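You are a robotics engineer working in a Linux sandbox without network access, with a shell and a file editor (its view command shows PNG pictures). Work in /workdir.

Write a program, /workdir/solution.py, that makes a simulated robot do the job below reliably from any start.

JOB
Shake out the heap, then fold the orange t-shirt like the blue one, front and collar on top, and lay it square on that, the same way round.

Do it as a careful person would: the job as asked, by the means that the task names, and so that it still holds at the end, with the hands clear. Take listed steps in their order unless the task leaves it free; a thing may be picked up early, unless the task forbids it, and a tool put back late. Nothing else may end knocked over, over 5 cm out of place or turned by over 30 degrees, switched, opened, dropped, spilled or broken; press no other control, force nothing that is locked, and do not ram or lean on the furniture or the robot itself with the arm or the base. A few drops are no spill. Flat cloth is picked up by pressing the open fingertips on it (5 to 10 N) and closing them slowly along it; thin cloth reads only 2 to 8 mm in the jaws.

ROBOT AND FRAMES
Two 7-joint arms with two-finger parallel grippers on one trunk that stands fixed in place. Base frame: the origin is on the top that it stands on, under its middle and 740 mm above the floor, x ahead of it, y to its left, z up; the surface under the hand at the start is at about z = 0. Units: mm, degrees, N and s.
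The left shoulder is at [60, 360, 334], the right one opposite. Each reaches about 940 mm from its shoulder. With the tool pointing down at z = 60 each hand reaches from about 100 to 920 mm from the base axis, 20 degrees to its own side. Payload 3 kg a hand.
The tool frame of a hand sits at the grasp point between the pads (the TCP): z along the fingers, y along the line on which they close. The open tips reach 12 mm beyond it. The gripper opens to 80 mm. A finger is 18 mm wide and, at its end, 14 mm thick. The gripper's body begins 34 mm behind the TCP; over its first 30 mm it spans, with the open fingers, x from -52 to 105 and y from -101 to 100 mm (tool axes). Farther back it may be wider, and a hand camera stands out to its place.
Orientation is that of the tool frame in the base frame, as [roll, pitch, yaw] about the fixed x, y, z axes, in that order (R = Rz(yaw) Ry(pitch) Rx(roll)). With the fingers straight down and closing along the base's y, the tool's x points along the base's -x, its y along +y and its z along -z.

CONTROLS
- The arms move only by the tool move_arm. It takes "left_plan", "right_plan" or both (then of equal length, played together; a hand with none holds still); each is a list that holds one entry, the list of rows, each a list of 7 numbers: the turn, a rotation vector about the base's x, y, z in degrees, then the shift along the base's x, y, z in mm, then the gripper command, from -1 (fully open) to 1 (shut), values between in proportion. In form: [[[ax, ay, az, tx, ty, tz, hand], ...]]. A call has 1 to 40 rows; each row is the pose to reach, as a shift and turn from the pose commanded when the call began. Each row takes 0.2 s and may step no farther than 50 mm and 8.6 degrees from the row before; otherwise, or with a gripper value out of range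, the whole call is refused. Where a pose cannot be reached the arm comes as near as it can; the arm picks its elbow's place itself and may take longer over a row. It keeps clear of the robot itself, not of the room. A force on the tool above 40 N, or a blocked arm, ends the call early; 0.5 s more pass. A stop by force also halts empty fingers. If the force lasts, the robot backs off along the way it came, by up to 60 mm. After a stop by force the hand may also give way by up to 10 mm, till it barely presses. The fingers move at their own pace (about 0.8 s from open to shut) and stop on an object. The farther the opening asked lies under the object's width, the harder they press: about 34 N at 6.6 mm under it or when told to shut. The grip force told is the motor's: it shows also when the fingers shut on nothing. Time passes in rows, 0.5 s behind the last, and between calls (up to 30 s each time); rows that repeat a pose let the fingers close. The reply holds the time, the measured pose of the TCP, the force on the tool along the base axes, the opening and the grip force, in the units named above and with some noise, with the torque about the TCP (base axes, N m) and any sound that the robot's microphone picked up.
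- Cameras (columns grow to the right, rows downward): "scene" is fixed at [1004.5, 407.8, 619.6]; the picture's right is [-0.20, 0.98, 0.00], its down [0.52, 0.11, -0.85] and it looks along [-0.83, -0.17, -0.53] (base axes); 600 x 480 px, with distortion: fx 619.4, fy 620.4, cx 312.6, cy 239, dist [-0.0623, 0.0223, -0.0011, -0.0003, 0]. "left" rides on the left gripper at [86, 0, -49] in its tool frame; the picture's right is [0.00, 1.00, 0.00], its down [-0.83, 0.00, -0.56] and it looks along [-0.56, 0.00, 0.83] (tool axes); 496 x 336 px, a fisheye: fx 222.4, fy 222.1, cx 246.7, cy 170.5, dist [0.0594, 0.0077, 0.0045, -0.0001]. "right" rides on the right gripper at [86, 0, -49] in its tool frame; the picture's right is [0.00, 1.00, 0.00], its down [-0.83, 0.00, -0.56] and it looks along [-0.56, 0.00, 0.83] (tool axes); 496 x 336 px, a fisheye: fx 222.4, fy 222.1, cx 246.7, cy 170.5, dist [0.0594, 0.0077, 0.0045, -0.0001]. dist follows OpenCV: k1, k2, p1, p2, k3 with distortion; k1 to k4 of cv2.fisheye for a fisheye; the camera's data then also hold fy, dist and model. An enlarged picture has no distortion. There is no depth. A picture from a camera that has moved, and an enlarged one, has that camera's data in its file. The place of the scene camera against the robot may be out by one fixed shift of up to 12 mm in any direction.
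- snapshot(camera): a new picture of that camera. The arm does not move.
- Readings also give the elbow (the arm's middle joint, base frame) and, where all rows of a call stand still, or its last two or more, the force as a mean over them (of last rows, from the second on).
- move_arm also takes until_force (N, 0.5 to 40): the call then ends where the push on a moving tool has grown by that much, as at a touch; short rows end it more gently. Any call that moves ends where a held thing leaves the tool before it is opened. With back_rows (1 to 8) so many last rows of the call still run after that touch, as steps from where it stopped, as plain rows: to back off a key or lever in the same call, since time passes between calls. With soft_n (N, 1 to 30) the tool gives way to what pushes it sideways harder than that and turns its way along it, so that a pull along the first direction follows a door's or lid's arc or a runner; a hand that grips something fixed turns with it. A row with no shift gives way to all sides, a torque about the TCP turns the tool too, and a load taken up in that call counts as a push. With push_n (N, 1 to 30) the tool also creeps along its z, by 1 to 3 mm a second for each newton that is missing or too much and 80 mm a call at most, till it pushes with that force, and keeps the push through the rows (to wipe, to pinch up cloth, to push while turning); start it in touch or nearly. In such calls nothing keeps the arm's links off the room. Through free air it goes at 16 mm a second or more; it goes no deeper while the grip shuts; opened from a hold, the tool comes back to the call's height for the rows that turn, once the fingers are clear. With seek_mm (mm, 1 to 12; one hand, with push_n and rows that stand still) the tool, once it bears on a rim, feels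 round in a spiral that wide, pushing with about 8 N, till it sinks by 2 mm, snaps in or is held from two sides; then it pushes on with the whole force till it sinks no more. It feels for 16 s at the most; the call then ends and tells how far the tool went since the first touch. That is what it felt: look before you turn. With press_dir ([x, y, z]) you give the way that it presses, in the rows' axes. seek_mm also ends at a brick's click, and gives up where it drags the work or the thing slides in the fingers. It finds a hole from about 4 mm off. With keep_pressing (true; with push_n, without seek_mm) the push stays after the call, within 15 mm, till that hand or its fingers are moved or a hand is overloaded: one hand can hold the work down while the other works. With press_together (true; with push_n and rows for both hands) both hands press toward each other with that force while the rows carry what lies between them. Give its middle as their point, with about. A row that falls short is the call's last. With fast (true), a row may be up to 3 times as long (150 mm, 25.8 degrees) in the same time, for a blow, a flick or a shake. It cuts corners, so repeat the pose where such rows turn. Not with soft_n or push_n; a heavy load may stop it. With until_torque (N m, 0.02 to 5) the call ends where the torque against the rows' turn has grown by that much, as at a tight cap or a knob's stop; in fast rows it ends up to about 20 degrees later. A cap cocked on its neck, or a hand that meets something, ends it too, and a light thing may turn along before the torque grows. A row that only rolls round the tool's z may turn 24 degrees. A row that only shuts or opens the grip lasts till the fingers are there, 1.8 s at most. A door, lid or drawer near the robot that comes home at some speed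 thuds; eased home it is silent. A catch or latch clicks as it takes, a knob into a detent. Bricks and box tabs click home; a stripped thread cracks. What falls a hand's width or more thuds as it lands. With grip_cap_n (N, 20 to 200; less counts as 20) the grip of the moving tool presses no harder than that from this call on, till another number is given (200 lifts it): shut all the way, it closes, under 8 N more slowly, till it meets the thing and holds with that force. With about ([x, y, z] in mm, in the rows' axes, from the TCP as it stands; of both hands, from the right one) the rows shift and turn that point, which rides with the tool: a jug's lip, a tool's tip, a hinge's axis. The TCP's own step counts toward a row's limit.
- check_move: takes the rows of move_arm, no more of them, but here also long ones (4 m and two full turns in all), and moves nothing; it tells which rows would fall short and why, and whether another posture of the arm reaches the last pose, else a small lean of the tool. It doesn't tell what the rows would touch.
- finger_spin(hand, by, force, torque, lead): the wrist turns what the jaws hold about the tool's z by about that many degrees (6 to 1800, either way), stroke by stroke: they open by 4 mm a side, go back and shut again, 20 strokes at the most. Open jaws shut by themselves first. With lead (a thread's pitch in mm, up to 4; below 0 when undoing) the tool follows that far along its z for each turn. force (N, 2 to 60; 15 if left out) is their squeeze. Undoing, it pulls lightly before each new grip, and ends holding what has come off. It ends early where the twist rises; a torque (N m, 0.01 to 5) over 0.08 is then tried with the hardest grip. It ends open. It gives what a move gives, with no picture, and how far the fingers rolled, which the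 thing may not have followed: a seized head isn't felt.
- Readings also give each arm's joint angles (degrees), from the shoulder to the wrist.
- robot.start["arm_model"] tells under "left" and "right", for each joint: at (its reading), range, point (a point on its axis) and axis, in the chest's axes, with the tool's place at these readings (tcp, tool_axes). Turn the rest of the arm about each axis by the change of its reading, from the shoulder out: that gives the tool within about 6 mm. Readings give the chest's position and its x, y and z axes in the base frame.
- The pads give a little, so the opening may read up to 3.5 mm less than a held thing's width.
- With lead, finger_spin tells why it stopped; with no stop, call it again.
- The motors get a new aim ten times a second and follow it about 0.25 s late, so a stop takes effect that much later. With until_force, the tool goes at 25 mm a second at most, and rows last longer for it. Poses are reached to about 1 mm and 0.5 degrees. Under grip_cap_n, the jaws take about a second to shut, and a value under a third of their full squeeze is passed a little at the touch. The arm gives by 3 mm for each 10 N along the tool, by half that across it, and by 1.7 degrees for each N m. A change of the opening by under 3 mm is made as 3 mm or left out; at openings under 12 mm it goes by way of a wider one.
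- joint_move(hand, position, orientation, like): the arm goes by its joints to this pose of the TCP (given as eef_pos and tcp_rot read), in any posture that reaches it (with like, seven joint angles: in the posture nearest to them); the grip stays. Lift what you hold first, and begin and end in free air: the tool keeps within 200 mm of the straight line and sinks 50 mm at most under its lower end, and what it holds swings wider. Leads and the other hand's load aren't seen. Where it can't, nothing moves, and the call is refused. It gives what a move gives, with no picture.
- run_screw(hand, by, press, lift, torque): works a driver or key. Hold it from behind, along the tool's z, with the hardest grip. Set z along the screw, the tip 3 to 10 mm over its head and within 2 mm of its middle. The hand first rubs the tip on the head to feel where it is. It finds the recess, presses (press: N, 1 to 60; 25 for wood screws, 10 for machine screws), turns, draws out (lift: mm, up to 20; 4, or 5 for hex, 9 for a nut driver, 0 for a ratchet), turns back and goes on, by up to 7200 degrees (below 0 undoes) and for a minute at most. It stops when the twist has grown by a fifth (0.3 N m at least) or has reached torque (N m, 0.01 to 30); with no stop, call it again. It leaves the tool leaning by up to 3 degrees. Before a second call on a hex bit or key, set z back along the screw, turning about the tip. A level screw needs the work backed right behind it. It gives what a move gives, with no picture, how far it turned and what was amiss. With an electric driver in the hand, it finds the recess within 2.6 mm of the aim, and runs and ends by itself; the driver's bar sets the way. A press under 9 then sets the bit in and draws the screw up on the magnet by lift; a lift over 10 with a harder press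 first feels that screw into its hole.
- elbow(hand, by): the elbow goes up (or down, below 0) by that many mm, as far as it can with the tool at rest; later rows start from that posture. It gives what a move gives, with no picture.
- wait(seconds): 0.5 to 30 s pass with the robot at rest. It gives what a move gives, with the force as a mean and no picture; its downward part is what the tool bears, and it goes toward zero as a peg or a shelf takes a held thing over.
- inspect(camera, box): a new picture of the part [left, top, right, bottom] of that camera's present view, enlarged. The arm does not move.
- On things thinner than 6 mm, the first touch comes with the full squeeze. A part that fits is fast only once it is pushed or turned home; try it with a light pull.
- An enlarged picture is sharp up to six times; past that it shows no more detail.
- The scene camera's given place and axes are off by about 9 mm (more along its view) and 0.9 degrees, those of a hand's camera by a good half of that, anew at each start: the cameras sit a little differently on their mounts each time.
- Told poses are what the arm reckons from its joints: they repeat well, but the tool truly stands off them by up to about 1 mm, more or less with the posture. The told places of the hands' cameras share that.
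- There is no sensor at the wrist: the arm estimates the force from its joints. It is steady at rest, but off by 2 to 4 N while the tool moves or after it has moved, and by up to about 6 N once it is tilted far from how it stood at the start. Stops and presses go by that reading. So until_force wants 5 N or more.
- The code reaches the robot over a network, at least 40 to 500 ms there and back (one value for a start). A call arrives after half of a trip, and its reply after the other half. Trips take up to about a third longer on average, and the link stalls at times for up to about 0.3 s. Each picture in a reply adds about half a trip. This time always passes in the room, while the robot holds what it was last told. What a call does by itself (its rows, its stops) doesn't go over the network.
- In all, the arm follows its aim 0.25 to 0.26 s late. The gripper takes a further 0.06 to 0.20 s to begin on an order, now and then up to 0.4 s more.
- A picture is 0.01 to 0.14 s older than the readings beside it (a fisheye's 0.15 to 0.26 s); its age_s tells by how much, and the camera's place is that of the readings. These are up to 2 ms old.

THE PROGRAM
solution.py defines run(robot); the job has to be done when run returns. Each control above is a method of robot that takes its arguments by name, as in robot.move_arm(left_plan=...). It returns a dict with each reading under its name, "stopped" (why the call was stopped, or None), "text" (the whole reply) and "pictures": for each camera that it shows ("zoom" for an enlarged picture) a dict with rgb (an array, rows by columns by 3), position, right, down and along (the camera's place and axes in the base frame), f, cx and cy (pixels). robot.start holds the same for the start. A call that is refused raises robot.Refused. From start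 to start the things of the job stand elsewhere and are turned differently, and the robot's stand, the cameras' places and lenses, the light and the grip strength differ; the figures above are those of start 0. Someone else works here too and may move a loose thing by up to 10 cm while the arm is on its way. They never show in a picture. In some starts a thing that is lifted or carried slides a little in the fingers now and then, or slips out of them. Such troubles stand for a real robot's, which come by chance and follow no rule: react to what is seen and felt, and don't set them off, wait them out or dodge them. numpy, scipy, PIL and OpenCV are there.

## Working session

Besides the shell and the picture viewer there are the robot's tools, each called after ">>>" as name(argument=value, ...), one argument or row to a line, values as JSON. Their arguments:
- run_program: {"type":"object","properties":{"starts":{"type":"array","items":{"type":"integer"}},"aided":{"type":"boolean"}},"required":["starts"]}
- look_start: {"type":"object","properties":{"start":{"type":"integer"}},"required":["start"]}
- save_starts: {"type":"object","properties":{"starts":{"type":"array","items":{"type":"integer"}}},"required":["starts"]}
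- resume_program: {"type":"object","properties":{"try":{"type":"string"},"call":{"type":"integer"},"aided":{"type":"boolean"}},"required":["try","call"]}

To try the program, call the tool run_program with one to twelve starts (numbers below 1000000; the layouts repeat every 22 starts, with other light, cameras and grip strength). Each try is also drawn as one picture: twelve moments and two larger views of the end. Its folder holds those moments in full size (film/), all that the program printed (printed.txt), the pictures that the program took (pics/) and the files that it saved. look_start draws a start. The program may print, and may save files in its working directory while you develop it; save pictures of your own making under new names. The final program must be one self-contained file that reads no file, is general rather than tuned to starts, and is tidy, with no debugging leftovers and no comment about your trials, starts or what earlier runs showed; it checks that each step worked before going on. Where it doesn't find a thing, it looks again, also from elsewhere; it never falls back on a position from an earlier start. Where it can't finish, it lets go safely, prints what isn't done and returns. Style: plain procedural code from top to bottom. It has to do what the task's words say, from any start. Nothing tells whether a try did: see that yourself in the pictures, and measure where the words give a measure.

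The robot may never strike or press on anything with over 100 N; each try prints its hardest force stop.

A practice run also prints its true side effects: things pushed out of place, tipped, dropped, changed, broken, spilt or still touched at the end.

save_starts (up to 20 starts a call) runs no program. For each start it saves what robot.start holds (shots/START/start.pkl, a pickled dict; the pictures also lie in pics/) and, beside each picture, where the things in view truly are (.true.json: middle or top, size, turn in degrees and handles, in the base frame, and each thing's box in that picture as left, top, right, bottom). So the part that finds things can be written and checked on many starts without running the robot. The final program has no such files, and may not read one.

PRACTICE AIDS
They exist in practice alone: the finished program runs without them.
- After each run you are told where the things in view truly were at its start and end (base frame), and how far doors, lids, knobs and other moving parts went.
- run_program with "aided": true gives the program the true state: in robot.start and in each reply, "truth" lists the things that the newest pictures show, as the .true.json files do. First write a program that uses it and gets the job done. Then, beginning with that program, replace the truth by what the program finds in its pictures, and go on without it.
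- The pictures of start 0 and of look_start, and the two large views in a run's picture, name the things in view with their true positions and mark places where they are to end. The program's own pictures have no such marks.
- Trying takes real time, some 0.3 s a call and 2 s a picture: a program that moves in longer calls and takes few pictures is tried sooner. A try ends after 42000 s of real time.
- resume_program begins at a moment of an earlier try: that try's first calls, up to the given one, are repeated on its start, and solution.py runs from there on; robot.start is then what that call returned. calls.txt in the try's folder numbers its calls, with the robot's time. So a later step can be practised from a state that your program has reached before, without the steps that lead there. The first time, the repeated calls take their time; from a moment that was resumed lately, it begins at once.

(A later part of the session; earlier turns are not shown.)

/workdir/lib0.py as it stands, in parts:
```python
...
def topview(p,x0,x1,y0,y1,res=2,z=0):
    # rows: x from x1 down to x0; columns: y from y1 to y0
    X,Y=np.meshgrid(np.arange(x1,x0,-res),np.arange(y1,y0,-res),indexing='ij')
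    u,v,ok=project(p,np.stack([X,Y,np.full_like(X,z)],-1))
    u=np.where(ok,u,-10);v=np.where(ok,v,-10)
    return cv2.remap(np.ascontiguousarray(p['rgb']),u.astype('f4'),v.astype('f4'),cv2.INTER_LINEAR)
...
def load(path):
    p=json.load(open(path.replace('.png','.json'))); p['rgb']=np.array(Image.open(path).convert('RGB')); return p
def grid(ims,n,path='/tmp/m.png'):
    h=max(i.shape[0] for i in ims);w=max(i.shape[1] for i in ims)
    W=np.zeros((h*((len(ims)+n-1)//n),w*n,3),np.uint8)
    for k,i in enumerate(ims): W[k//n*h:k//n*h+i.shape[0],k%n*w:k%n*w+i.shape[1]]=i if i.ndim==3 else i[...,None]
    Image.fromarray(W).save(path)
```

```bash
cd /workdir && cat dev/e3.py dev/e4.py dev/kin.py dev/mock.py lib0.py
```

```text
V = (NUM // 22) % 12
ALONG = V % 2
INSET = (10, 20, 14)[V // 2 % 3]
SLOW = V // 6
PARK = {h: pose(420, 420 * SIDE[h], 380, -60 * SIDE[h], 0, 0, 80) for h in HANDS}


def look(c, tag):
    h = "right"
    p = pose(0, 0, 0, 45, -22, 0, 80)
    p[:3] = np.array([*c, 470]) - turn_of(p).apply(CAM)
    go({h: [p], "left": [PARK["left"]]}, 100)
    r = S["robot"].snapshot(camera=h)
    log(tag, r)
    S["robot"].inspect(camera=h, box=[100, 0, 396, 296])
    rgb, ok, XY = top_view(r["pictures"][h], c, 400, 4)
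    m = shirt_mask(rgb, ok)
    S["dbg"] = (rgb.copy(), XY, tag)
    cv2.drawContours(S["dbg"][0], cv2.findContours(m, 0, 1)[0], -1, (0, 255, 0), 1)
    mark([])
    return XY[m > 0]


def mark(ps):
    im, XY, tag = S["dbg"]
    for p in ps:
        i, j = ((np.array(p) - XY[0, 0]) / 2).astype(int)
        cv2.circle(im, (int(j), int(i)), 3, (255, 255, 0), -1)
    if "start" in os.getcwd():
        cv2.imwrite(f"v_{tag}.png", im[::-1, ::-1, ::-1])


def tip(P, t):
    d = unit(P[np.linalg.norm(P - t, axis=1) < 45].mean(0) - t)
    return t + INSET * d, d


def pinch(spots):
    ways = {}
    for h, (p, d) in spots.items():
        yaw = heading(h, d)
        if ALONG:
            yaw += 90 if abs(yaw + 90 + 45 * SIDE[h]) < abs(yaw - 90 + 45 * SIDE[h]) else -90
        if abs(yaw + 90 * SIDE[h]) > 125:
            yaw -= 180 * np.sign(yaw + 90 * SIDE[h])
        ways[h] = [pose(*p, 130, yaw, 0, 0, 50), pose(z=60), pose(z=32), pose(z=24)]
    mark([p for p, d in spots.values()])
    go({h: [pose(*(S[h][:2] + ways[h][0][:2]) / 2, 300)] + ways[h] if h in ways else [PARK[h]] for h in HANDS}, 100)
    go({h: [pose()] * 4 + ([pose(gap=g) for g in (40, 30, 20, 12, 0)] if SLOW else [pose(gap=0)]) for h in spots}, push_n=7)
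    log("pinched")


def shake(hs, amp=45, n=2):
    go({h: [pose(z=S[h][2] + d) for d in [-amp, amp] * n + [0]] for h in hs}, 140)


def release(hs):
    go({h: [pose(gap=35), pose(z=S[h][2] + 40), pose(z=160)] for h in hs}, 100)


def two(P, a, b, tag):
    a, b = (a, b) if a[1] > b[1] else (b, a)
    pinch({"left": tip(P, a), "right": tip(P, b)})
    d0 = np.linalg.norm(S["left"][:2] - S["right"][:2])
    c = np.array([400, -100])
    at = lambda d, x, z: {h: [pose(x, c[1] + SIDE[h] * d / 2, z, -90 * SIDE[h], 15 if z > 100 else 0)] for h in HANDS}
    m = (S["left"] + S["right"]) / 2
    w = at(d0 - 15, 400, 450)
    go({h: [pose(*(S[h][:2] * .9 + m[:2] * .1), 200)] + w[h] for h in HANDS}, 70)
    log(f"lifted d0={d0:.0f}")
    f0 = S["last"]["left_wrist_force"][1] - S["last"]["right_wrist_force"][1]
    d = d0 - 15
    for k in range(8):
        d += 15
        go(at(d, 400, 450))
        f = S["last"]["left_wrist_force"][1] - S["last"]["right_wrist_force"][1] - f0
        log(f"stretch d={d:.0f} f={f/2:.1f}")
        if abs(f) > 12:
            break
    d -= 20
    go(at(d, 400, 450))
    shake(HANDS)
    log("shaken")
    go({h: at(d, 330, 400)[h] + at(d, 370, 270)[h] + at(d, 580, 40)[h] + at(d, 620, 25)[h] for h in HANDS})
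    release(HANDS)
    return look([460, -100], tag), [np.array([620, c[1] + s * d / 2]) for s in (1, -1)]


def run(robot):
    begin(robot)
    say("variant", V, "along", ALONG, "inset", INSET, "slow", SLOW)
    c = log("start")["centre"]
    go({"left": [pose(c[0] + 10, c[1], 200, 0), pose(z=130), pose(z=85)], "right": [PARK["right"]]}, 70)
    go({"left": [pose(gap=0)]})
    go({"left": [pose(400, c[1] - 50, 380), pose(400, -150, 380, -60)]}, 90)
    shake(["left"])
    go({"left": [pose(400, -150, 260), pose(400, 60, 50), pose(400, 110, 40)]})
    release(["left"])
    P = look([400, 0], "a")
    t = P[np.argmax(np.linalg.norm(P - [400, 110], axis=1))]
    pinch({"right": tip(P, t)})
    go({"right": [pose(400, -20, 300), pose(400, 120, 540, 70, 35)]}, 90)
    shake(["right"])
    log("hang")
    go({"right": [pose(430, 120, 440), pose(430, -230, 60, 90, 10), pose(430, -290, 25)]})
    release(["right"])
    P = look([430, -70], "b")
    b = P[np.argmax(np.linalg.norm(P - [430, -290], axis=1))]
    a = P[np.argmax(np.linalg.norm(P - b, axis=1))]
    P, ends = two(P, a, b, "c")
    t = P[np.argmax(np.minimum(*[np.linalg.norm(P - e, axis=1) for e in ends]))]
    e = max(ends, key=lambda e: np.linalg.norm(e - t))
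    Q = P[np.linalg.norm(P - e, axis=1) < 60]
    two(P, t, Q[np.argmax(np.linalg.norm(Q - t, axis=1))] if len(Q) else e, "d")
    robot.snapshot(camera="scene")
def eye(h, xyz, yaw, tilt=-22):
    p = pose(0, 0, 0, yaw, tilt, 0, 80)
    p[:3] = np.array(xyz) - turn_of(p).apply(CAM)
    return p


def run(robot):
    begin(robot)
    for x, y, z, yaw, tilt in [(400, 200, 620, 0, -22), (430, 400, 500, -80, -22), (520, 230, 520, -165, -30)]:
        go({h: [eye(h, (x, y * SIDE[h], z), yaw * SIDE[h], tilt)] for h in HANDS}, 100)
        robot.wait(seconds=0.5)
        for h in HANDS:
            robot.snapshot(camera=h)
import numpy as np, pickle
from scipy.spatial.transform import Rotation as Rot
AM=pickle.load(open('/workdir/shots/0/start.pkl','rb'))['arm_model']
def rodr(a,t):
    K=np.array([[0,-a[2],a[1]],[a[2],0,-a[0]],[-a[1],a[0],0]]); return np.eye(3)+np.sin(t)*K+(1-np.cos(t))*K@K
def fk(h,q):
    m=AM[h]; R=np.eye(3); p=np.array([0,0,334.]); P=[];A=[]
    for j in range(7):
        a=np.array(m['axis'][j]);a=a/np.linalg.norm(a); c=np.array(m['point'][j])
        P.append(R@c+p);A.append(R@a)
        r=rodr(a,np.radians(q[j]-m['at'][j])); p=p+R@(c-r@c); R=R@r
    return R@np.array(m['tcp'])+p, R@np.array(m['tool_axes']).T, np.array(P), np.array(A)
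def ik(h,x,R,q,it=30):
    q=np.array(q,float); rg=np.array(AM[h]['range']); mid=rg.mean(1); half=(rg[:,1]-rg[:,0])/2
    for k in range(it):
        t,M,P,A=fk(h,q)
        e=np.r_[(x-t)/300,Rot.from_matrix(R@M.T).as_rotvec()]
        J=np.vstack([np.cross(A,t-P).T/300,A.T])
        s=(q-mid)/half
        w=np.where(np.abs(s)>.995,.02,1)
        Jw=J*w; Ji=Jw.T@np.linalg.inv(Jw@Jw.T+1e-4*np.eye(6))
        g=-.15*s**5*3; g[2]-=.05*s[2]
        g=g*(k<it-4)
        d=w*(Ji@e)+(np.eye(7)-np.linalg.pinv(J,1e-2)@J)@g
        d=d/max(1,np.abs(d).max()/.3)
        q=np.clip(q+np.degrees(d),rg[:,0],rg[:,1])
    t,M,P,A=fk(h,q)
    return q,np.linalg.norm(x-t),np.degrees(Rot.from_matrix(R@M.T).magnitude()),np.min(np.minimum(q-rg[:,0],rg[:,1]-q))
HB=np.array([[0,y,z,r] for y in (-70,-35,0,35,70) for z,r in((-68,36),)]+[[86,0,-52,27],[50,0,-70,20],[0,0,-120,50],[0,0,-165,52],[0,0,-207,58],[0,0,-245,52],[0,0,-15,12],[0,30,-15,20],[0,-30,-15,20]],float)
def spheres(h,q):
    t,M,P,A=fk(h,q)
    s=[np.c_[t+HB[:,:3]@M.T,HB[:,3]]]
    for a,b,r in((P[3],P[4],66),(P[1],P[2],68)):
        s.append(np.c_[a+(b-a)*np.linspace(0,1,7)[:,None],np.full(7,r)])
    s.append([[*P[0][:2],z,78] for z in (60,150,240)])
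    return np.vstack(s)
def gap(a,b): return (np.linalg.norm(a[:,None,:3]-b[None,:,:3],axis=2)-a[:,None,3]-b[None,:,3]).min()
POLE=np.array([[0,0,z,55 if z<130 else 25] for z in range(30,900,30)],float)
import sys,pickle,json,runpy,copy,numpy as np
from scipy.spatial.transform import Rotation as Rot
sys.path.insert(0,'/workdir/dev'); import kin
class Refused(Exception): pass
class M:
    Refused=Refused
    def __init__(s,i):
        s.start=pickle.load(open(f'/workdir/shots/{i}/start.pkl','rb'))
        T={}
        for c in ['scene','left','right']:
            for t in json.load(open(f'/workdir/shots/{i}/pics/000_{c}.true.json'))['things']: T[t['name']]=t
        s.start['truth']=list(T.values()); s.r=dict(s.start); s.r['pictures']={}; s.q={h:s.start[h+'_joint angles'] for h in ('left','right')}; s.n=0
    def move_arm(s,left_plan=None,right_plan=None,fast=False,**kw):
        n=None; Q={}; s.n+=1; bad=''
        for h,p in (('left',left_plan),('right',right_plan)):
            if p is None: continue
            json.dumps(p)
            a=np.array(p[0]); assert 1<=len(a)<=40 and a.shape[1]==7 and n in (None,len(a)); n=len(a)
            assert np.abs(a[:,6]).max()<=1
            b=np.vstack([np.zeros(7),a]); k=3 if fast else 1
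            assert np.linalg.norm(np.diff(b[:,3:6],axis=0),axis=1).max()<=50*k,'step'
            R=Rot.from_rotvec(b[:,:3],degrees=True)
            assert np.degrees((R[1:]*R[:-1].inv()).magnitude()).max()<=8.6*k,'turn'
            Q[h]=[]; R0=Rot.from_euler('xyz',s.r[h+'_tcp_rot'],degrees=True)
            for i in range(n):
                s.q[h],e,ea,mg=kin.ik(h,np.array(s.r[h+'_eef_pos'])+a[i,3:6],(R[i+1]*R0).as_matrix(),s.q[h],10); Q[h].append(s.q[h])
                if e>3 or ea>2 or mg<3: bad=f' REACH {h} row {i} {np.round(np.array(s.r[h+"_eef_pos"])+a[i,3:6])} e={e:.0f} {ea:.0f} q={np.round(s.q[h])}'
            s.r[h+'_eef_pos']=[round(float(v),1) for v in np.array(s.r[h+'_eef_pos'])+a[-1,3:6]]
            s.r[h+'_tcp_rot']=list((R[-1]*Rot.from_euler('xyz',s.r[h+'_tcp_rot'],degrees=True)).as_euler('xyz',degrees=True))
            s.r[h+'_opening']=max(4,40*(1-a[-1,6]))
        g=gp=999
        for i in range(n):
            sp=[kin.spheres(h,Q[h][i] if h in Q else s.q[h]) for h in ('left','right')]
            g=min(g,kin.gap(*sp)); gp=min(gp,kin.gap(sp[0],kin.POLE),kin.gap(sp[1],kin.POLE))
        if bad or g<15 or gp<15: print(f'!! call {s.n} gap {g:.0f} pole {gp:.0f}',bad)
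        s.r['time']=round(s.r['time']+.2*n+.8,1)
        return dict(s.r)
    def wait(s,seconds): return dict(s.r)
    def elbow(s,hand,by): return dict(s.r)
    def check_move(s,**k): return {'text':'','stopped':None}
    def snapshot(s,camera):
        p=dict(s.start['pictures'][camera])
        if camera!='scene':
            R=Rot.from_euler('xyz',s.r[camera+'_tcp_rot'],degrees=True)
            p['position']=np.array(s.r[camera+'_eef_pos'])+R.apply([86,0,-49]);p['right']=R.apply([0,1,0]);p['down']=R.apply([-.828,0,-.561]);p['along']=R.apply([-.561,0,.828])
            import cv2; sys.path.insert(0,'/workdir'); from lib0 import project
            im=np.zeros_like(p['rgb']); im[:]=(130,90,55)
            poly=np.array(s.shapes.pop(0) if len(s.shapes)>1 else s.shapes[0],float); poly=np.vstack([np.linspace(a,b,20) for a,b in zip(poly,np.roll(poly,-1,0))])
            u,v,_=project(p,np.c_[poly,np.zeros(len(poly))]); cv2.fillPoly(im,[np.c_[u,v].astype('i4')],(150,78,48)); p['rgb']=im
        return {'text':'taken','stopped':None,'truth':s.start['truth'],'pictures':{camera:p}}
    shapes=[[(400,110),(300,-80),(420,-130),(500,-60)],[(430,-290),(340,0),(450,130),(520,20)],[(590,130),(590,-280),(300,50)],[(590,130),(590,-280),(300,-200),(300,50)]]
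    def inspect(s,camera,box): return {'text':'taken','stopped':None,'truth':s.start['truth'],'pictures':{'zoom':s.start['pictures']['scene']}}
if __name__=='__main__':
    runpy.run_path('/workdir/solution.py')['run'](M(int(sys.argv[1])))
import numpy as np, cv2, pickle, json
def project(p,P):
    P=np.asarray(P,float); d=P-np.asarray(p['position'])
    x=d@np.asarray(p['right']);y=d@np.asarray(p['down']);z=d@np.asarray(p['along'])
    m=p.get('model'); k=p.get('dist')
    if m=='fisheye':
        r=np.hypot(x,y)+1e-9; t=np.arctan2(r,z); td=t*(1+k[0]*t**2+k[1]*t**4+k[2]*t**6+k[3]*t**8)
        u=x/r*td; v=y/r*td; ok=t<1.25
    else:
        zz=np.maximum(z,1e-3);u=x/zz;v=y/zz; r2=u*u+v*v; ok=(z>1)&(r2<1.5)
        if k is not None:
            s=1+k[0]*r2+k[1]*r2**2+k[4]*r2**3
            u,v=u*s+2*k[2]*u*v+k[3]*(r2+2*u*u), v*s+k[2]*(r2+2*v*v)+2*k[3]*u*v
    return p['cx']+p['f']*u, p['cy']+p.get('fy',p['f'])*v, ok
def topview(p,x0,x1,y0,y1,res=2,z=0):
    # rows: x from x1 down to x0; columns: y from y1 to y0
    X,Y=np.meshgrid(np.arange(x1,x0,-res),np.arange(y1,y0,-res),indexing='ij')
    u,v,ok=project(p,np.stack([X,Y,np.full_like(X,z)],-1))
    u=np.where(ok,u,-10);v=np.where(ok,v,-10)
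    return cv2.remap(np.ascontiguousarray(p['rgb']),u.astype('f4'),v.astype('f4'),cv2.INTER_LINEAR)
from PIL import Image
def load(path):
    p=json.load(open(path.replace('.png','.json'))); p['rgb']=np.array(Image.open(path).convert('RGB')); return p
def grid(ims,n,path='/tmp/m.png'):
    h=max(i.shape[0] for i in ims);w=max(i.shape[1] for i in ims)
    W=np.zeros((h*((len(ims)+n-1)//n),w*n,3),np.uint8)
    for k,i in enumerate(ims): W[k//n*h:k//n*h+i.shape[0],k%n*w:k%n*w+i.shape[1]]=i if i.ndim==3 else i[...,None]
    Image.fromarray(W).save(path)
```

View /workdir/start0/pics/000_scene.png

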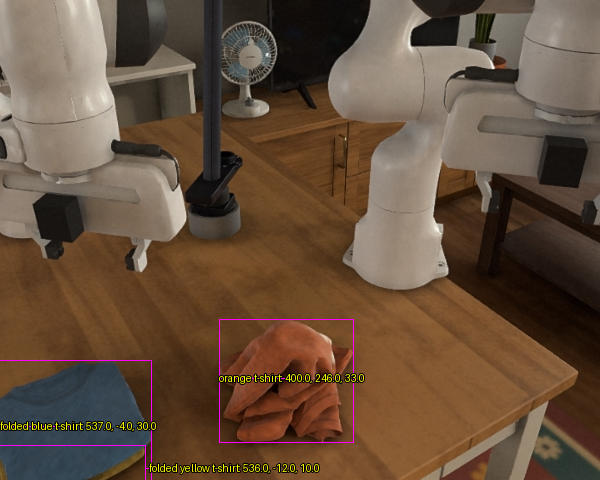

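```bash
cd /workdir && ls runs/007_start0 runs/007_start0/pics && cat runs/007_start0/pics/*right.json | head -40; cat shots/0/pics/000_scene.true.json; cat runs/006_start32/log.txt | head -40; python3 -c "
from lib0 import *
import glob
ims=[]
for s in [0,1,3,9]:
    fs=sorted(glob.glob(f'runs/007_start{s}/pics/*.png'))
    print(fs)
    for f in fs[3:]:
        ims.append(cv2.resize(load(f)['rgb'],None,fx=.66,fy=.66,interpolation=cv2.INTER_AREA))
grid(ims,6)
"
```

```text
runs/007_start0:
calls.txt
film
film.png
pics
printed.txt
solution.py

runs/007_start0/pics:
000_left.json
000_left.png
000_right.json
000_right.png
000_scene.json
000_scene.png
003_left.json
003_left.png
004_right.json
004_right.png
008_left.json
008_left.png
009_right.json
009_right.png
012_left.json
012_left.png
013_right.json
013_right.png
{"position": [433.1, 74.1, 328.4], "right": [-0.0005, 1.0, 0.0013], "down": [0.8278, -0.0004, 0.5612], "along": [0.5612, 0.0014, -0.8277], "f": 222.4, "cx": 246.7, "cy": 170.5, "fy": 222.1, "dist": [0.0594, 0.0077, 0.0045, -0.0001], "model": "fisheye", "age_s": 0.195}{"position": [399.9, -198.9, 619.1], "right": [0.0036, 1.0, 0.0026], "down": [0.9771, -0.0041, 0.2127], "along": [0.2127, 0.0017, -0.9771], "f": 222.4, "cx": 246.7, "cy": 170.5, "fy": 222.1, "dist": [0.0594, 0.0077, 0.0045, -0.0001], "model": "fisheye", "age_s": 0.168}{"position": [429.0, -401.9, 499.4], "right": [-0.985, 0.173, -0.0005], "down": [0.1691, 0.964, 0.205], "along": [0.036, 0.2019, -0.9787], "f": 222.4, "cx": 246.7, "cy": 170.5, "fy": 222.1, "dist": [0.0594, 0.0077, 0.0045, -0.0001], "model": "fisheye", "age_s": 0.186}{"position": [519.2, -231.0, 519.5], "right": [-0.26, -0.9656, -0.0001], "down": [-0.9629, 0.2592, 0.0743], "along": [-0.0716, 0.0194, -0.9973], "f": 222.4, "cx": 246.7,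 "cy": 170.5, "fy": 222.1, "dist": [0.0594, 0.0077, 0.0045, -0.0001], "model": "fisheye", "age_s": 0.194}{"time_s": 0.0, "things": [{"name": "orange t-shirt", "centre": [400.0, 246.0, 33.0], "corners": [[457.0, 334.0, 3.0], [311.0, 322.0, 10.0], [360.0, 144.0, 7.0], [495.0, 205.0, 14.0]], "top_z": 117.0, "own_corners": [[334.0, 166.0, 3.0], [413.0, 207.0, 1.0], [496.0, 218.0, 4.0], [322.0, 308.0, 1.0]], "lies_open": 0.23, "neck": [459.0, 328.0, 11.0], "box": [219, 319, 353, 442]}, {"name": "folded blue t-shirt", "centre": [537.0, -4.0, 30.0], "size": [180.0, 199.0, 20.0], "yaw": 136.0, "tilt": 0, "foot_top_z": [20.0, 41.0], "box": [-4, 360, 151, 493]}, {"name": "folded yellow t-shirt", "centre": [536.0, -12.0, 10.0], "size": [180.0, 199.0, 20.0], "yaw": 133.0, "tilt": 0, "foot_top_z": [-2.0, 22.0], "box": [-3, 445, 145, 492]}]}variant 1 along 1 inset 10 slow 0
[start] t=0.0 real=0 l:[336, 478, 339, 0, 0] op 80.0 F [0.0, 0.0, 0.0] r:[511, 60, 332, 0, 0] op 80.0 F [0.0, 0.0, 0.0]
     own [[416, 344, 3], [404, 433, 1], [422, 515, 4], [277, 381, 1]] neck [305, 517, 11] open 0.23 top 117.0
[a] t=17.3 real=248 l:[420, 421, 380, -60, 0] op 80.0 F [0.3, -0.4, 0.7] r:[444, 44, 392, 45, -22] op 80.0 F [-0.5, -0.1, 1.0]
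     own [[422, -56, 9], [459, -14, 2], [382, -19, 1], [357, -90, 4]] neck [327, -45, 27] open 0.25 top 84.0
[pinched] t=24.0 real=333 l:[421, 419, 380, -60, 0] op 80.0 F [-0.2, -0.7, -0.2] r:[351, -89, 17, -22, 0] op 1.2 F [0.6, -0.4, 5.9]
     own [[422, -57, 9], [459, -14, 2], [382, -19, 1], [357, -88, 0]] neck [326, -46, 23] open 0.25 top 81.0
[hang] t=29.4 real=399 l:[421, 419, 380, -60, 0] op 80.0 F [-0.3, -0.5, -0.4] r:[399, 120, 538, 70, 35] op 1.2 F [1.0, 0.4, 2.4]
     own [[362, 142, 204], [388, 82, 57], [382, 178, 76], [407, 139, 527]] neck [364, 102, 291] open 0.11 top 531.0
[b] t=38.4 real=453 l:[420, 420, 380, -60, 0] op 80.0 F [0.4, 0.6, -0.2] r:[474, -26, 391, 45, -22] op 79.7 F [0.2, 0.7, -1.2]
     own [[422, 25, 23], [380, 99, 2], [449, 145, 12], [422, -280, 14]] neck [407, -62, 24] open 0.37 top 47.0
[pinched] t=48.3 real=521 l:[461, 140, 17, 4, 0] op 4.7 F [-2.0, -0.4, 5.5] r:[428, -282, 15, -10, 0] op 1.6 F [-1.2, 1.1, 6.5]
     own [[420, 33, 18], [379, 101, 2], [451, 140, 13], [413, -279, 1]] neck [409, -52, 24] open 0.36 top 45.0
  OFF left [422. 110. 353. -54.   9.   0.   0.] [400. 104. 450. -90.  15.   0.   0.] stopped in row 7 (right hand): the held thing left the tool; the commanded pose is now the measured one [1.2, -27.9, 29.9, 142.1, 21.1, 55.8, -35.9] ["left joints allow a turn about the tool's z of: [190.0, -180.0]", "right joints allow a turn about the tool's z of: [210.0, -220.0]", 'stopped in row 7 (right hand): the held thing left the tool; the commanded pose is now the measured one']
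[lifted d0=423] t=50.5 real=540 l:[422, 110, 353, -54, 9] op 4.7 F [0.7, 1.5, 0.0] r:[411, -288, 353, 52, 9] op 0.0 F [-0.5, 0.7, 1.4]
     own [[387, 87, 3], [519, 182, 60], [418, 118, 348], [337, 83, 3]] neck [434, 173, 146] open 0.18 top 355.0
[stretch d=423 f=-0.8] t=52.2 real=552 l:[400, 112, 450, -90, 15] op 4.7 F [0.1, -0.3, -1.2] r:[400, -311, 450, 90, 15] op 0.0 F [-0.2, 0.6, 0.0]
     own [[393, 102, 2], [405, 34, 140], [401, 120, 444], [369, 148, 20]] neck [454, 142, 240] open 0.12 top 452.0
[stretch d=438 f=-1.4] t=53.2 real=557 l:[400, 118, 450, -90, 15] op 4.7 F [-0.1, 0.1, -0.2] r:[400, -319, 450, 90, 15] op 0.0 F [-0.2, 2.1, 2.0]
     own [[395, 107, 2], [394, 40, 140], [401, 127, 444], [376, 151, 19]] neck [457, 143, 240] open 0.12 top 452.0
[stretch d=453 f=-1.2] t=54.1 real=562 l:[400, 127, 451, -90, 15] op 4.7 F [0.5, 0.1, -0.6] r:[400, -327, 450, 90, 15] op 0.0 F [-0.1, 1.7, 0.6]
     own [[395, 112, 2], [394, 46, 141], [401, 135, 445], [381, 157, 19]] neck [459, 145, 241] open 0.12 top 453.0
[stretch d=468 f=-2.0] t=55.0 real=567 l:[400, 134, 450, -90, 15] op 4.7 F [-0.2, -0.9, -0.9] r:[400, -334, 451, 90, 15] op 0.0 F [0.6, 2.2, 0.1]
     own [[395, 114, 2], [399, 51, 141], [401, 143, 444], [380, 160, 18]] neck [457, 155, 240] open 0.12 top 452.0
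[stretch d=483 f=-0.5] t=56.0 real=572 l:[400, 141, 450, -90, 15] op 4.7 F [0.3, 0.6, -0.4] r:[400, -341, 449, 90, 15] op 0.0 F [0.5, 0.7, 1.8]
     own [[396, 121, 2], [399, 56, 141], [402, 149, 443], [384, 166, 18]] neck [460, 159, 240] open 0.12 top 452.0
[stretch d=498 f=-1.8] t=56.9 real=577 l:[400, 149, 450, -90, 15] op 4.7 F [-0.5, -0.9, -1.3] r:[400, -349, 450, 90, 15] op 0.0 F [0.3, 1.9, 0.5]
     own [[397, 130, 2], [399, 66, 142], [401, 158, 444], [382, 175, 18]] neck [459, 171, 241] open 0.11 top 452.0
[stretch d=513 f=-1.8] t=57.8 real=581 l:[399, 157, 450, -90, 15] op 4.7 F [-0.4, -0.7, -1.3] r:[400, -356, 450, 90, 15] op 0.0 F [0.8, 2.0, 1.7]
     own [[397, 135, 2], [397, 72, 142], [401, 165, 444], [381, 182, 18]] neck [458, 176, 240] open 0.12 top 452.0
[stretch d=528 f=-0.9] t=58.7 real=586 l:[400, 163, 450, -90, 15] op 4.7 F [-1.0, 0.9, 0.8] r:[400, -364, 450, 90, 15] op 0.0 F [1.4, 1.8, 1.4]
     own [[398, 142, 2], [398, 79, 141], [402, 172, 444], [383, 188, 18]] neck [460, 182, 241] open 0.12 top 452.0
[shaken] t=61.5 real=604 l:[400, 155, 451, -90, 15] op 4.7 F [-0.2, 1.0, 1.0] r:[401, -354, 451, 90, 15] op 0.0 F [0.7, -0.2, 1.6]
     own [[411, 145, 2], [379, 78, 139], [401, 163, 445], [395, 185, 18]] neck [462, 169, 242] open 0.11 top 453.0
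[c] t=69.8 real=654 l:[421, 420, 380, -60, 0] op 80.0 F [0.0, -0.1, -0.1] r:[504, -58, 392, 45, -22] op 80.0 F [-0.3, 1.8, 0.6]
     own [[426, 139, 1], [333, 87, 51], [636, 158, 14], [398, 186, 1]] neck [438, 163, 12] open 0.34 top 61.0
['runs/007_start0/pics/000_left.png', 'runs/007_start0/pics/000_right.png', 'runs/007_start0/pics/000_scene.png', 'runs/007_start0/pics/003_left.png', 'runs/007_start0/pics/004_right.png', 'runs/007_start0/pics/008_left.png', 'runs/007_start0/pics/009_right.png', 'runs/007_start0/pics/012_left.png', 'runs/007_start0/pics/013_right.png']
['runs/007_start1/pics/000_left.png', 'runs/007_start1/pics/000_right.png', 'runs/007_start1/pics/000_scene.png', 'runs/007_start1/pics/003_left.png', 'runs/007_start1/pics/004_right.png', 'runs/007_start1/pics/008_left.png', 'runs/007_start1/pics/009_right.png', 'runs/007_start1/pics/012_left.png', 'runs/007_start1/pics/013_right.png']
['runs/007_start3/pics/000_left.png', 'runs/007_start3/pics/000_right.png', 'runs/007_start3/pics/000_scene.png', 'runs/007_start3/pics/003_left.png', 'runs/007_start3/pics/004_right.png', 'runs/007_start3/pics/008_left.png', 'runs/007_start3/pics/009_right.png', 'runs/007_start3/pics/012_left.png', 'runs/007_start3/pics/013_right.png']
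['runs/007_start9/pics/000_left.png', 'runs/007_start9/pics/000_right.png', 'runs/007_start9/pics/000_scene.png', 'runs/007_start9/pics/003_left.png', 'runs/007_start9/pics/004_right.png', 'runs/007_start9/pics/008_left.png', 'runs/007_start9/pics/009_right.png', 'runs/007_start9/pics/013_left.png', 'runs/007_start9/pics/014_right.png']
```

View /tmp/m.png

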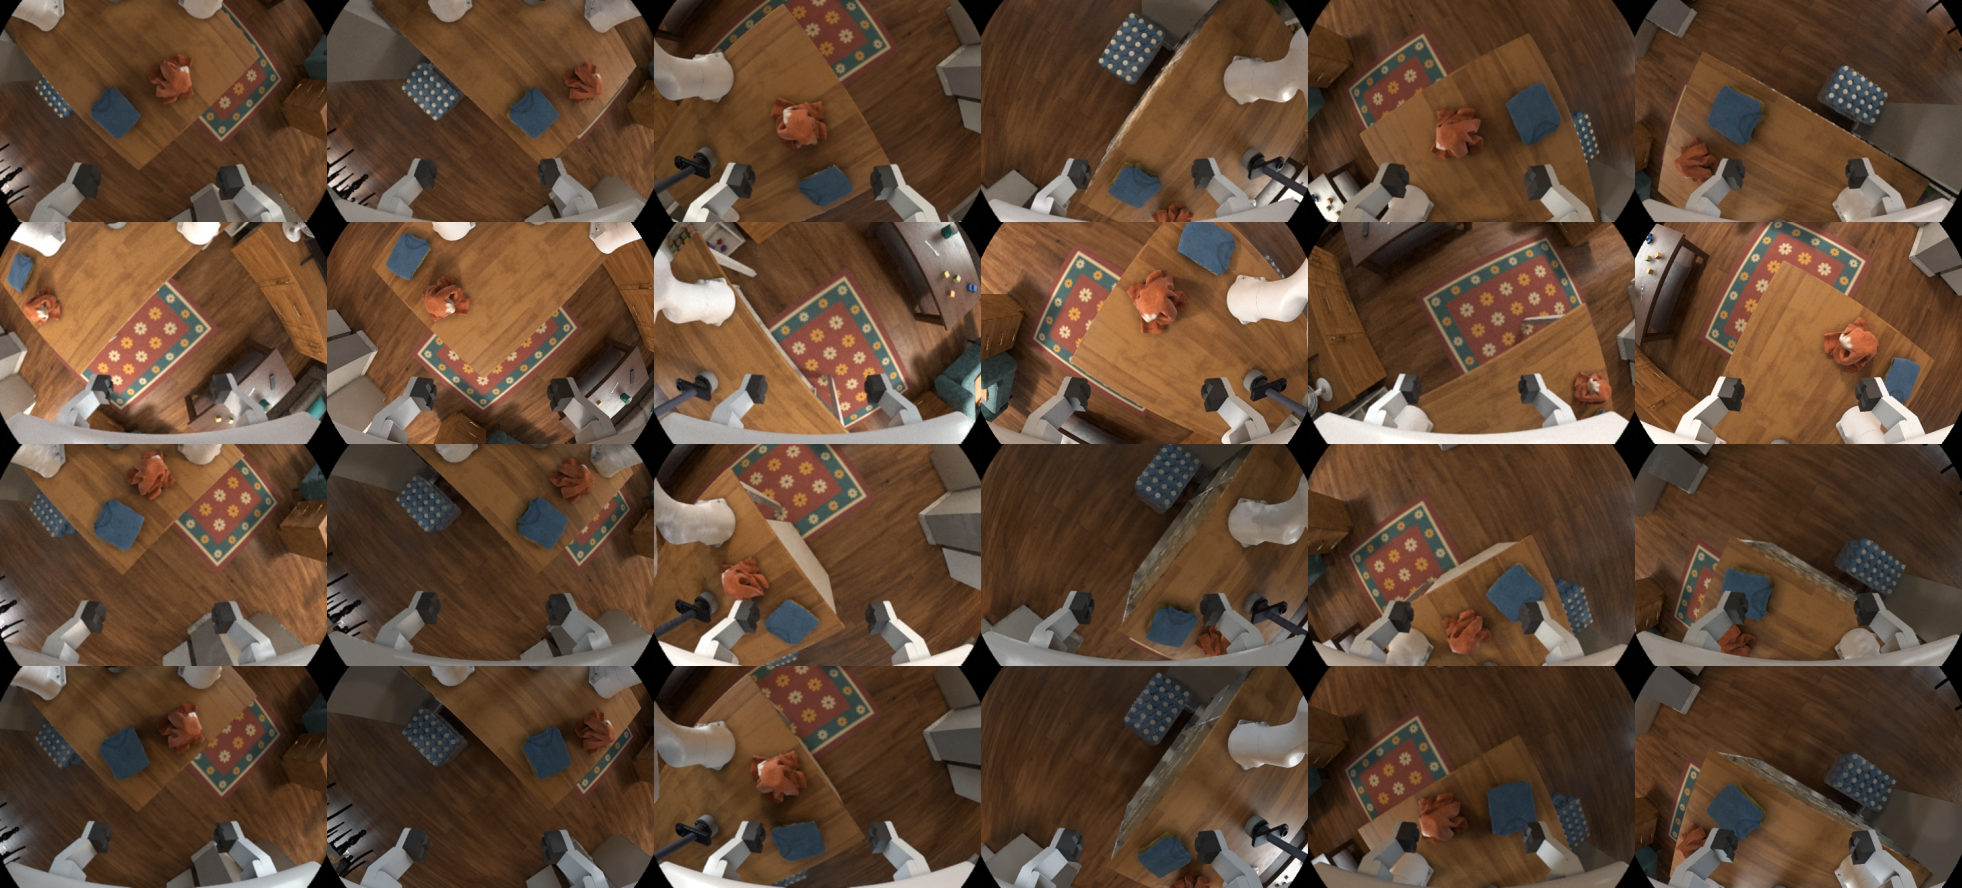

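```bash
cd /workdir && cat > /tmp/a.py <<'E'
import sys; sys.path.insert(0,'/workdir')
from lib0 import *
import glob
ims=[]
R=4
for s in [0,1,2,3,5,6,7,9,10,12,14,19]:
    fs=sorted(glob.glob(f'/workdir/runs/007_start{s}/pics/*.png'))
    st=[]
    for f in fs[3:]:
        p=load(f); p['rgb']=p['rgb'].copy(); p['rgb'][int(p['cy'])+62:]=0
        t=topview(p,-700,900,-900,900,R).astype('f4'); t[t.sum(2)<10]=np.nan; st.append(t)
    m=np.nan_to_num(np.nanmedian(np.array(st),0))
    m=np.clip(m*130/np.percentile(m[m>0],80),0,255).astype('u1')
    px=lambda x,y:(int((900-y)/R),int((900-x)/R))
    for sg in (1,-1):
        cv2.circle(m,px(60,360*sg),100//R,(255,255,255),1)
        cv2.circle(m,px(60,360*sg),300//R,(0,255,0),1)
        cv2.circle(m,px(60,360*sg),800//R,(0,255,255),1)
    cv2.circle(m,px(0,0),55//R,(255,255,255),1)
    cv2.putText(m,str(s),(5,20),0,.7,(255,255,0),2)
    ims.append(m)
grid(ims,4)
E
python3 /tmp/a.py 2>/dev/null
```

```text
(no output)
```

View /tmp/m.png

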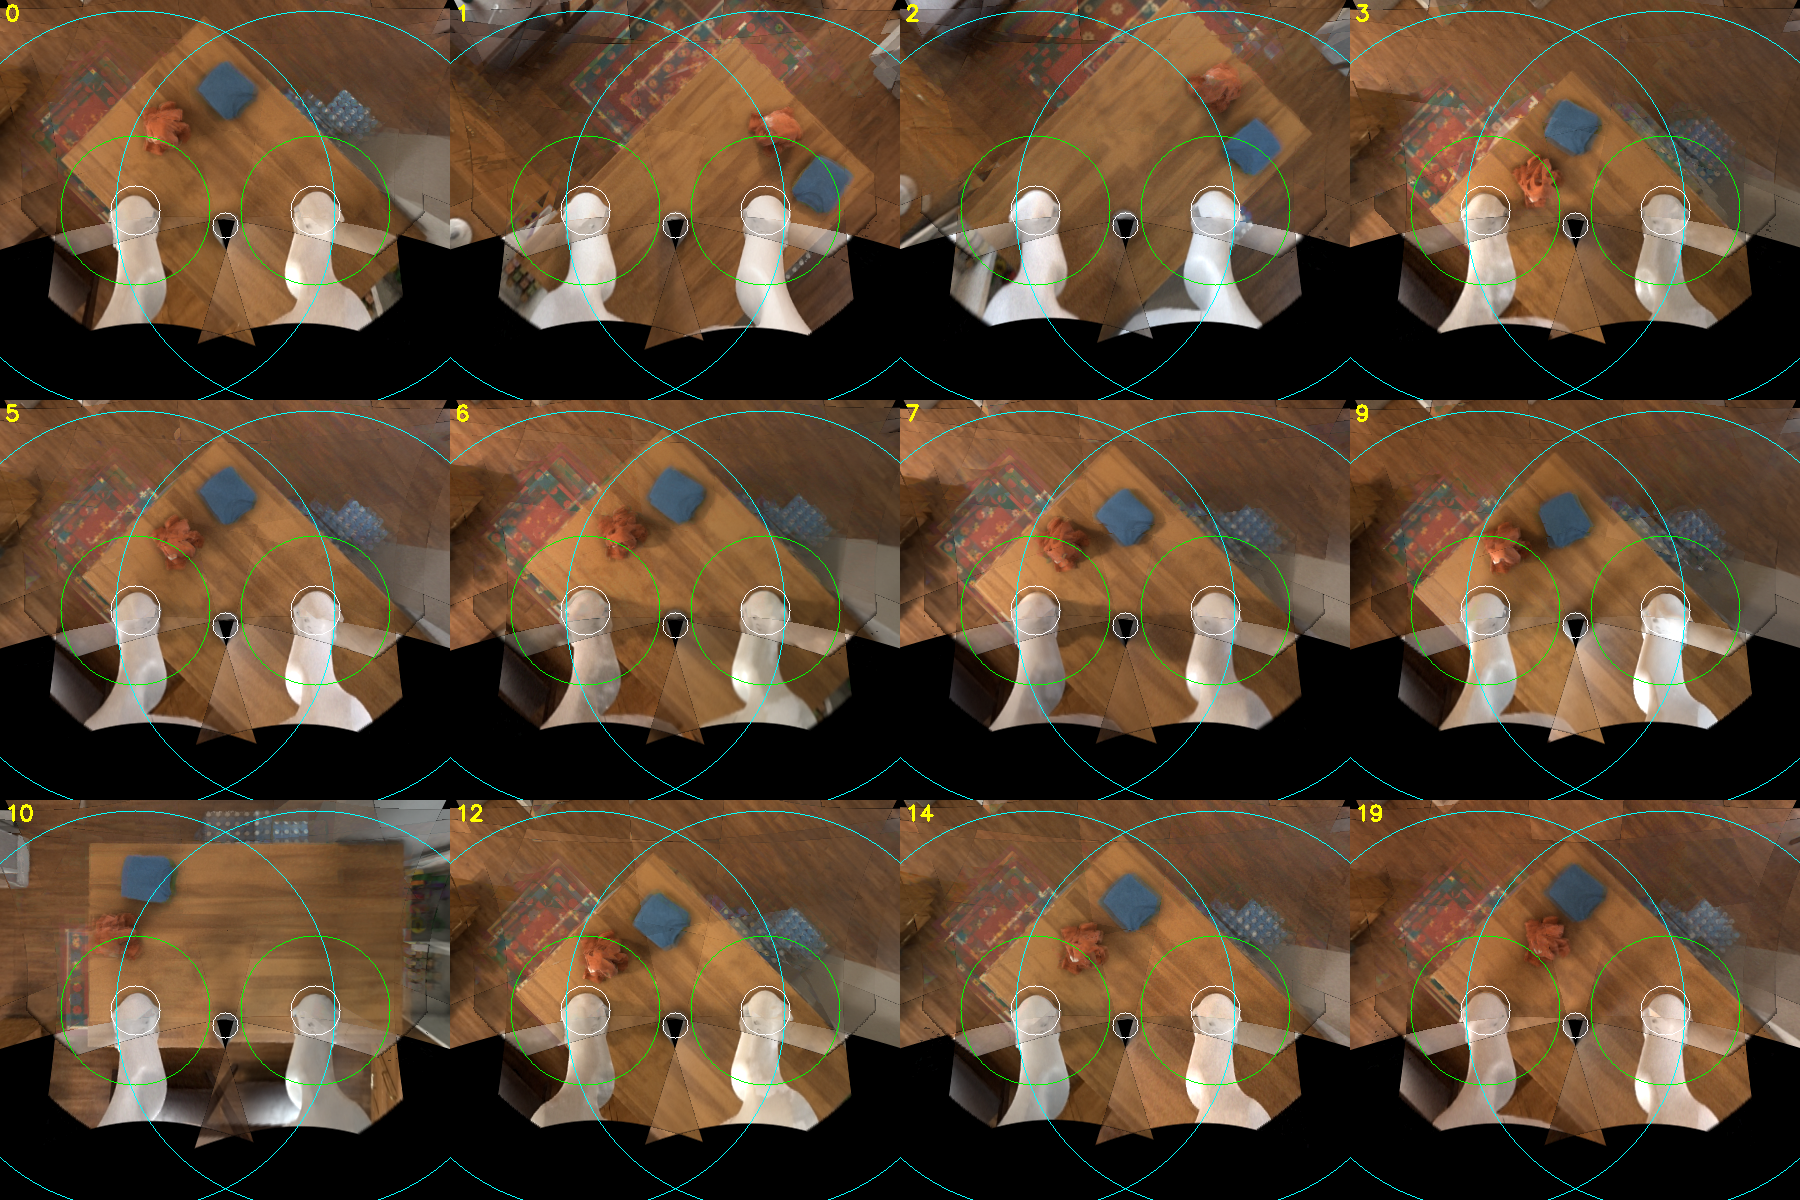

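```bash
cd /workdir && python3 - <<'E'
from lib0 import *
import glob,json
ims=[]
for s in [10,32,54,76,98,120,142,164,186,208,230,252]:
    try:
        im=np.array(Image.open(f'runs/006_start{s}/v_c.png'))[50:350,50:350].copy()
    except Exception as e: continue
    cv2.putText(im,str(s),(5,20),0,.7,(255,255,0),2); ims.append(im)
grid(ims,6)
for i in range(20):
    T={}
    for c in ['scene','left','right']:
        for t in json.load(open(f'shots/{i}/pics/000_{c}.true.json'))['things']: T[t['name']]=t
    b=T.get('folded blue t-shirt'); o=T.get('orange t-shirt')
    if b:
        c=np.array(b['centre'][:2]); a=np.radians(b['yaw']); R=np.array([[np.cos(a),-np.sin(a)],[np.sin(a),np.cos(a)]])
        q=np.abs(R.T@(-c))-[90,100]; g=np.linalg.norm(np.maximum(q,0))-55
        print(i,b['centre'],b['yaw'],o and o['centre'],'gap',round(g))
E
cat runs/006_start54/calls.txt | tail -30
```

```text
0 [537.0, -4.0, 30.0] 136.0 [400.0, 246.0, 33.0] gap 348
1 [181.0, -566.0, 30.0] 58.0 [390.0, -398.0, 33.0] gap 405
2 [311.0, -499.0, 30.0] 44.0 [556.0, -365.0, 33.0] gap 421
3 [394.0, 12.0, 30.0] 151.0 [188.0, 156.0, 33.0] gap 214
4 [629.0, 104.0, 30.0] 130.0 [446.0, 289.0, 33.0] gap 451
5 [514.0, -11.0, 30.0] 128.0 [339.0, 199.0, 33.0] gap 325
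6 [513.0, -7.0, 30.0] 146.0 [367.0, 222.0, 33.0] gap 330
7 [431.0, -3.0, 30.0] 133.0 [332.0, 256.0, 33.0] gap 242
8 [547.0, 167.0, 30.0] 141.0 [369.0, 369.0, 33.0] gap 384
9 [419.0, 40.0, 30.0] 118.0 [316.0, 286.0, 33.0] gap 242
10 [584.0, 299.0, 30.0] 175.0 [363.0, 434.0, 33.0] gap 473
11 [605.0, 92.0, 30.0] 141.0 [414.0, 277.0, 33.0] gap 422
12 [415.0, 55.0, 30.0] 143.0 [284.0, 293.0, 33.0] gap 229
13 [573.0, 39.0, 30.0] 124.0 [413.0, 271.0, 33.0] gap 389
14 [488.0, -26.0, 30.0] 135.0 [321.0, 176.0, 33.0] gap 300
15 [465.0, 72.0, 30.0] 132.0 [310.0, 314.0, 33.0] gap 283
16 [607.0, 86.0, 30.0] 120.0 [477.0, 292.0, 33.0] gap 434
17 [363.0, -539.0, 30.0] 47.0 [537.0, -342.0, 33.0] gap 481
18 [594.0, 64.0, 30.0] 136.0 [422.0, 274.0, 33.0] gap 408
19 [527.0, -7.0, 30.0] 139.0 [345.0, 123.0, 33.0] gap 339
24 48.9 s move_arm
25 49.6 s move_arm
26 50.4 s move_arm
27 51.2 s move_arm
28 52.0 s move_arm
29 53.5 s move_arm
30 56.9 s move_arm
31 58.5 s move_arm
32 60.0 s move_arm
33 60.1 s snapshot
34 60.2 s inspect
35 62.7 s move_arm
36 66.2 s move_arm
37 68.5 s move_arm
38 69.3 s move_arm
39 70.1 s move_arm
40 70.8 s move_arm
41 71.6 s move_arm
42 72.4 s move_arm
43 73.2 s move_arm
44 73.9 s move_arm
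45 74.7 s move_arm
46 75.5 s move_arm
47 77.0 s move_arm
48 80.5 s move_arm
49 82.2 s move_arm
50 84.0 s move_arm
51 84.1 s snapshot
52 84.2 s inspect
53 84.3 s snapshot
```

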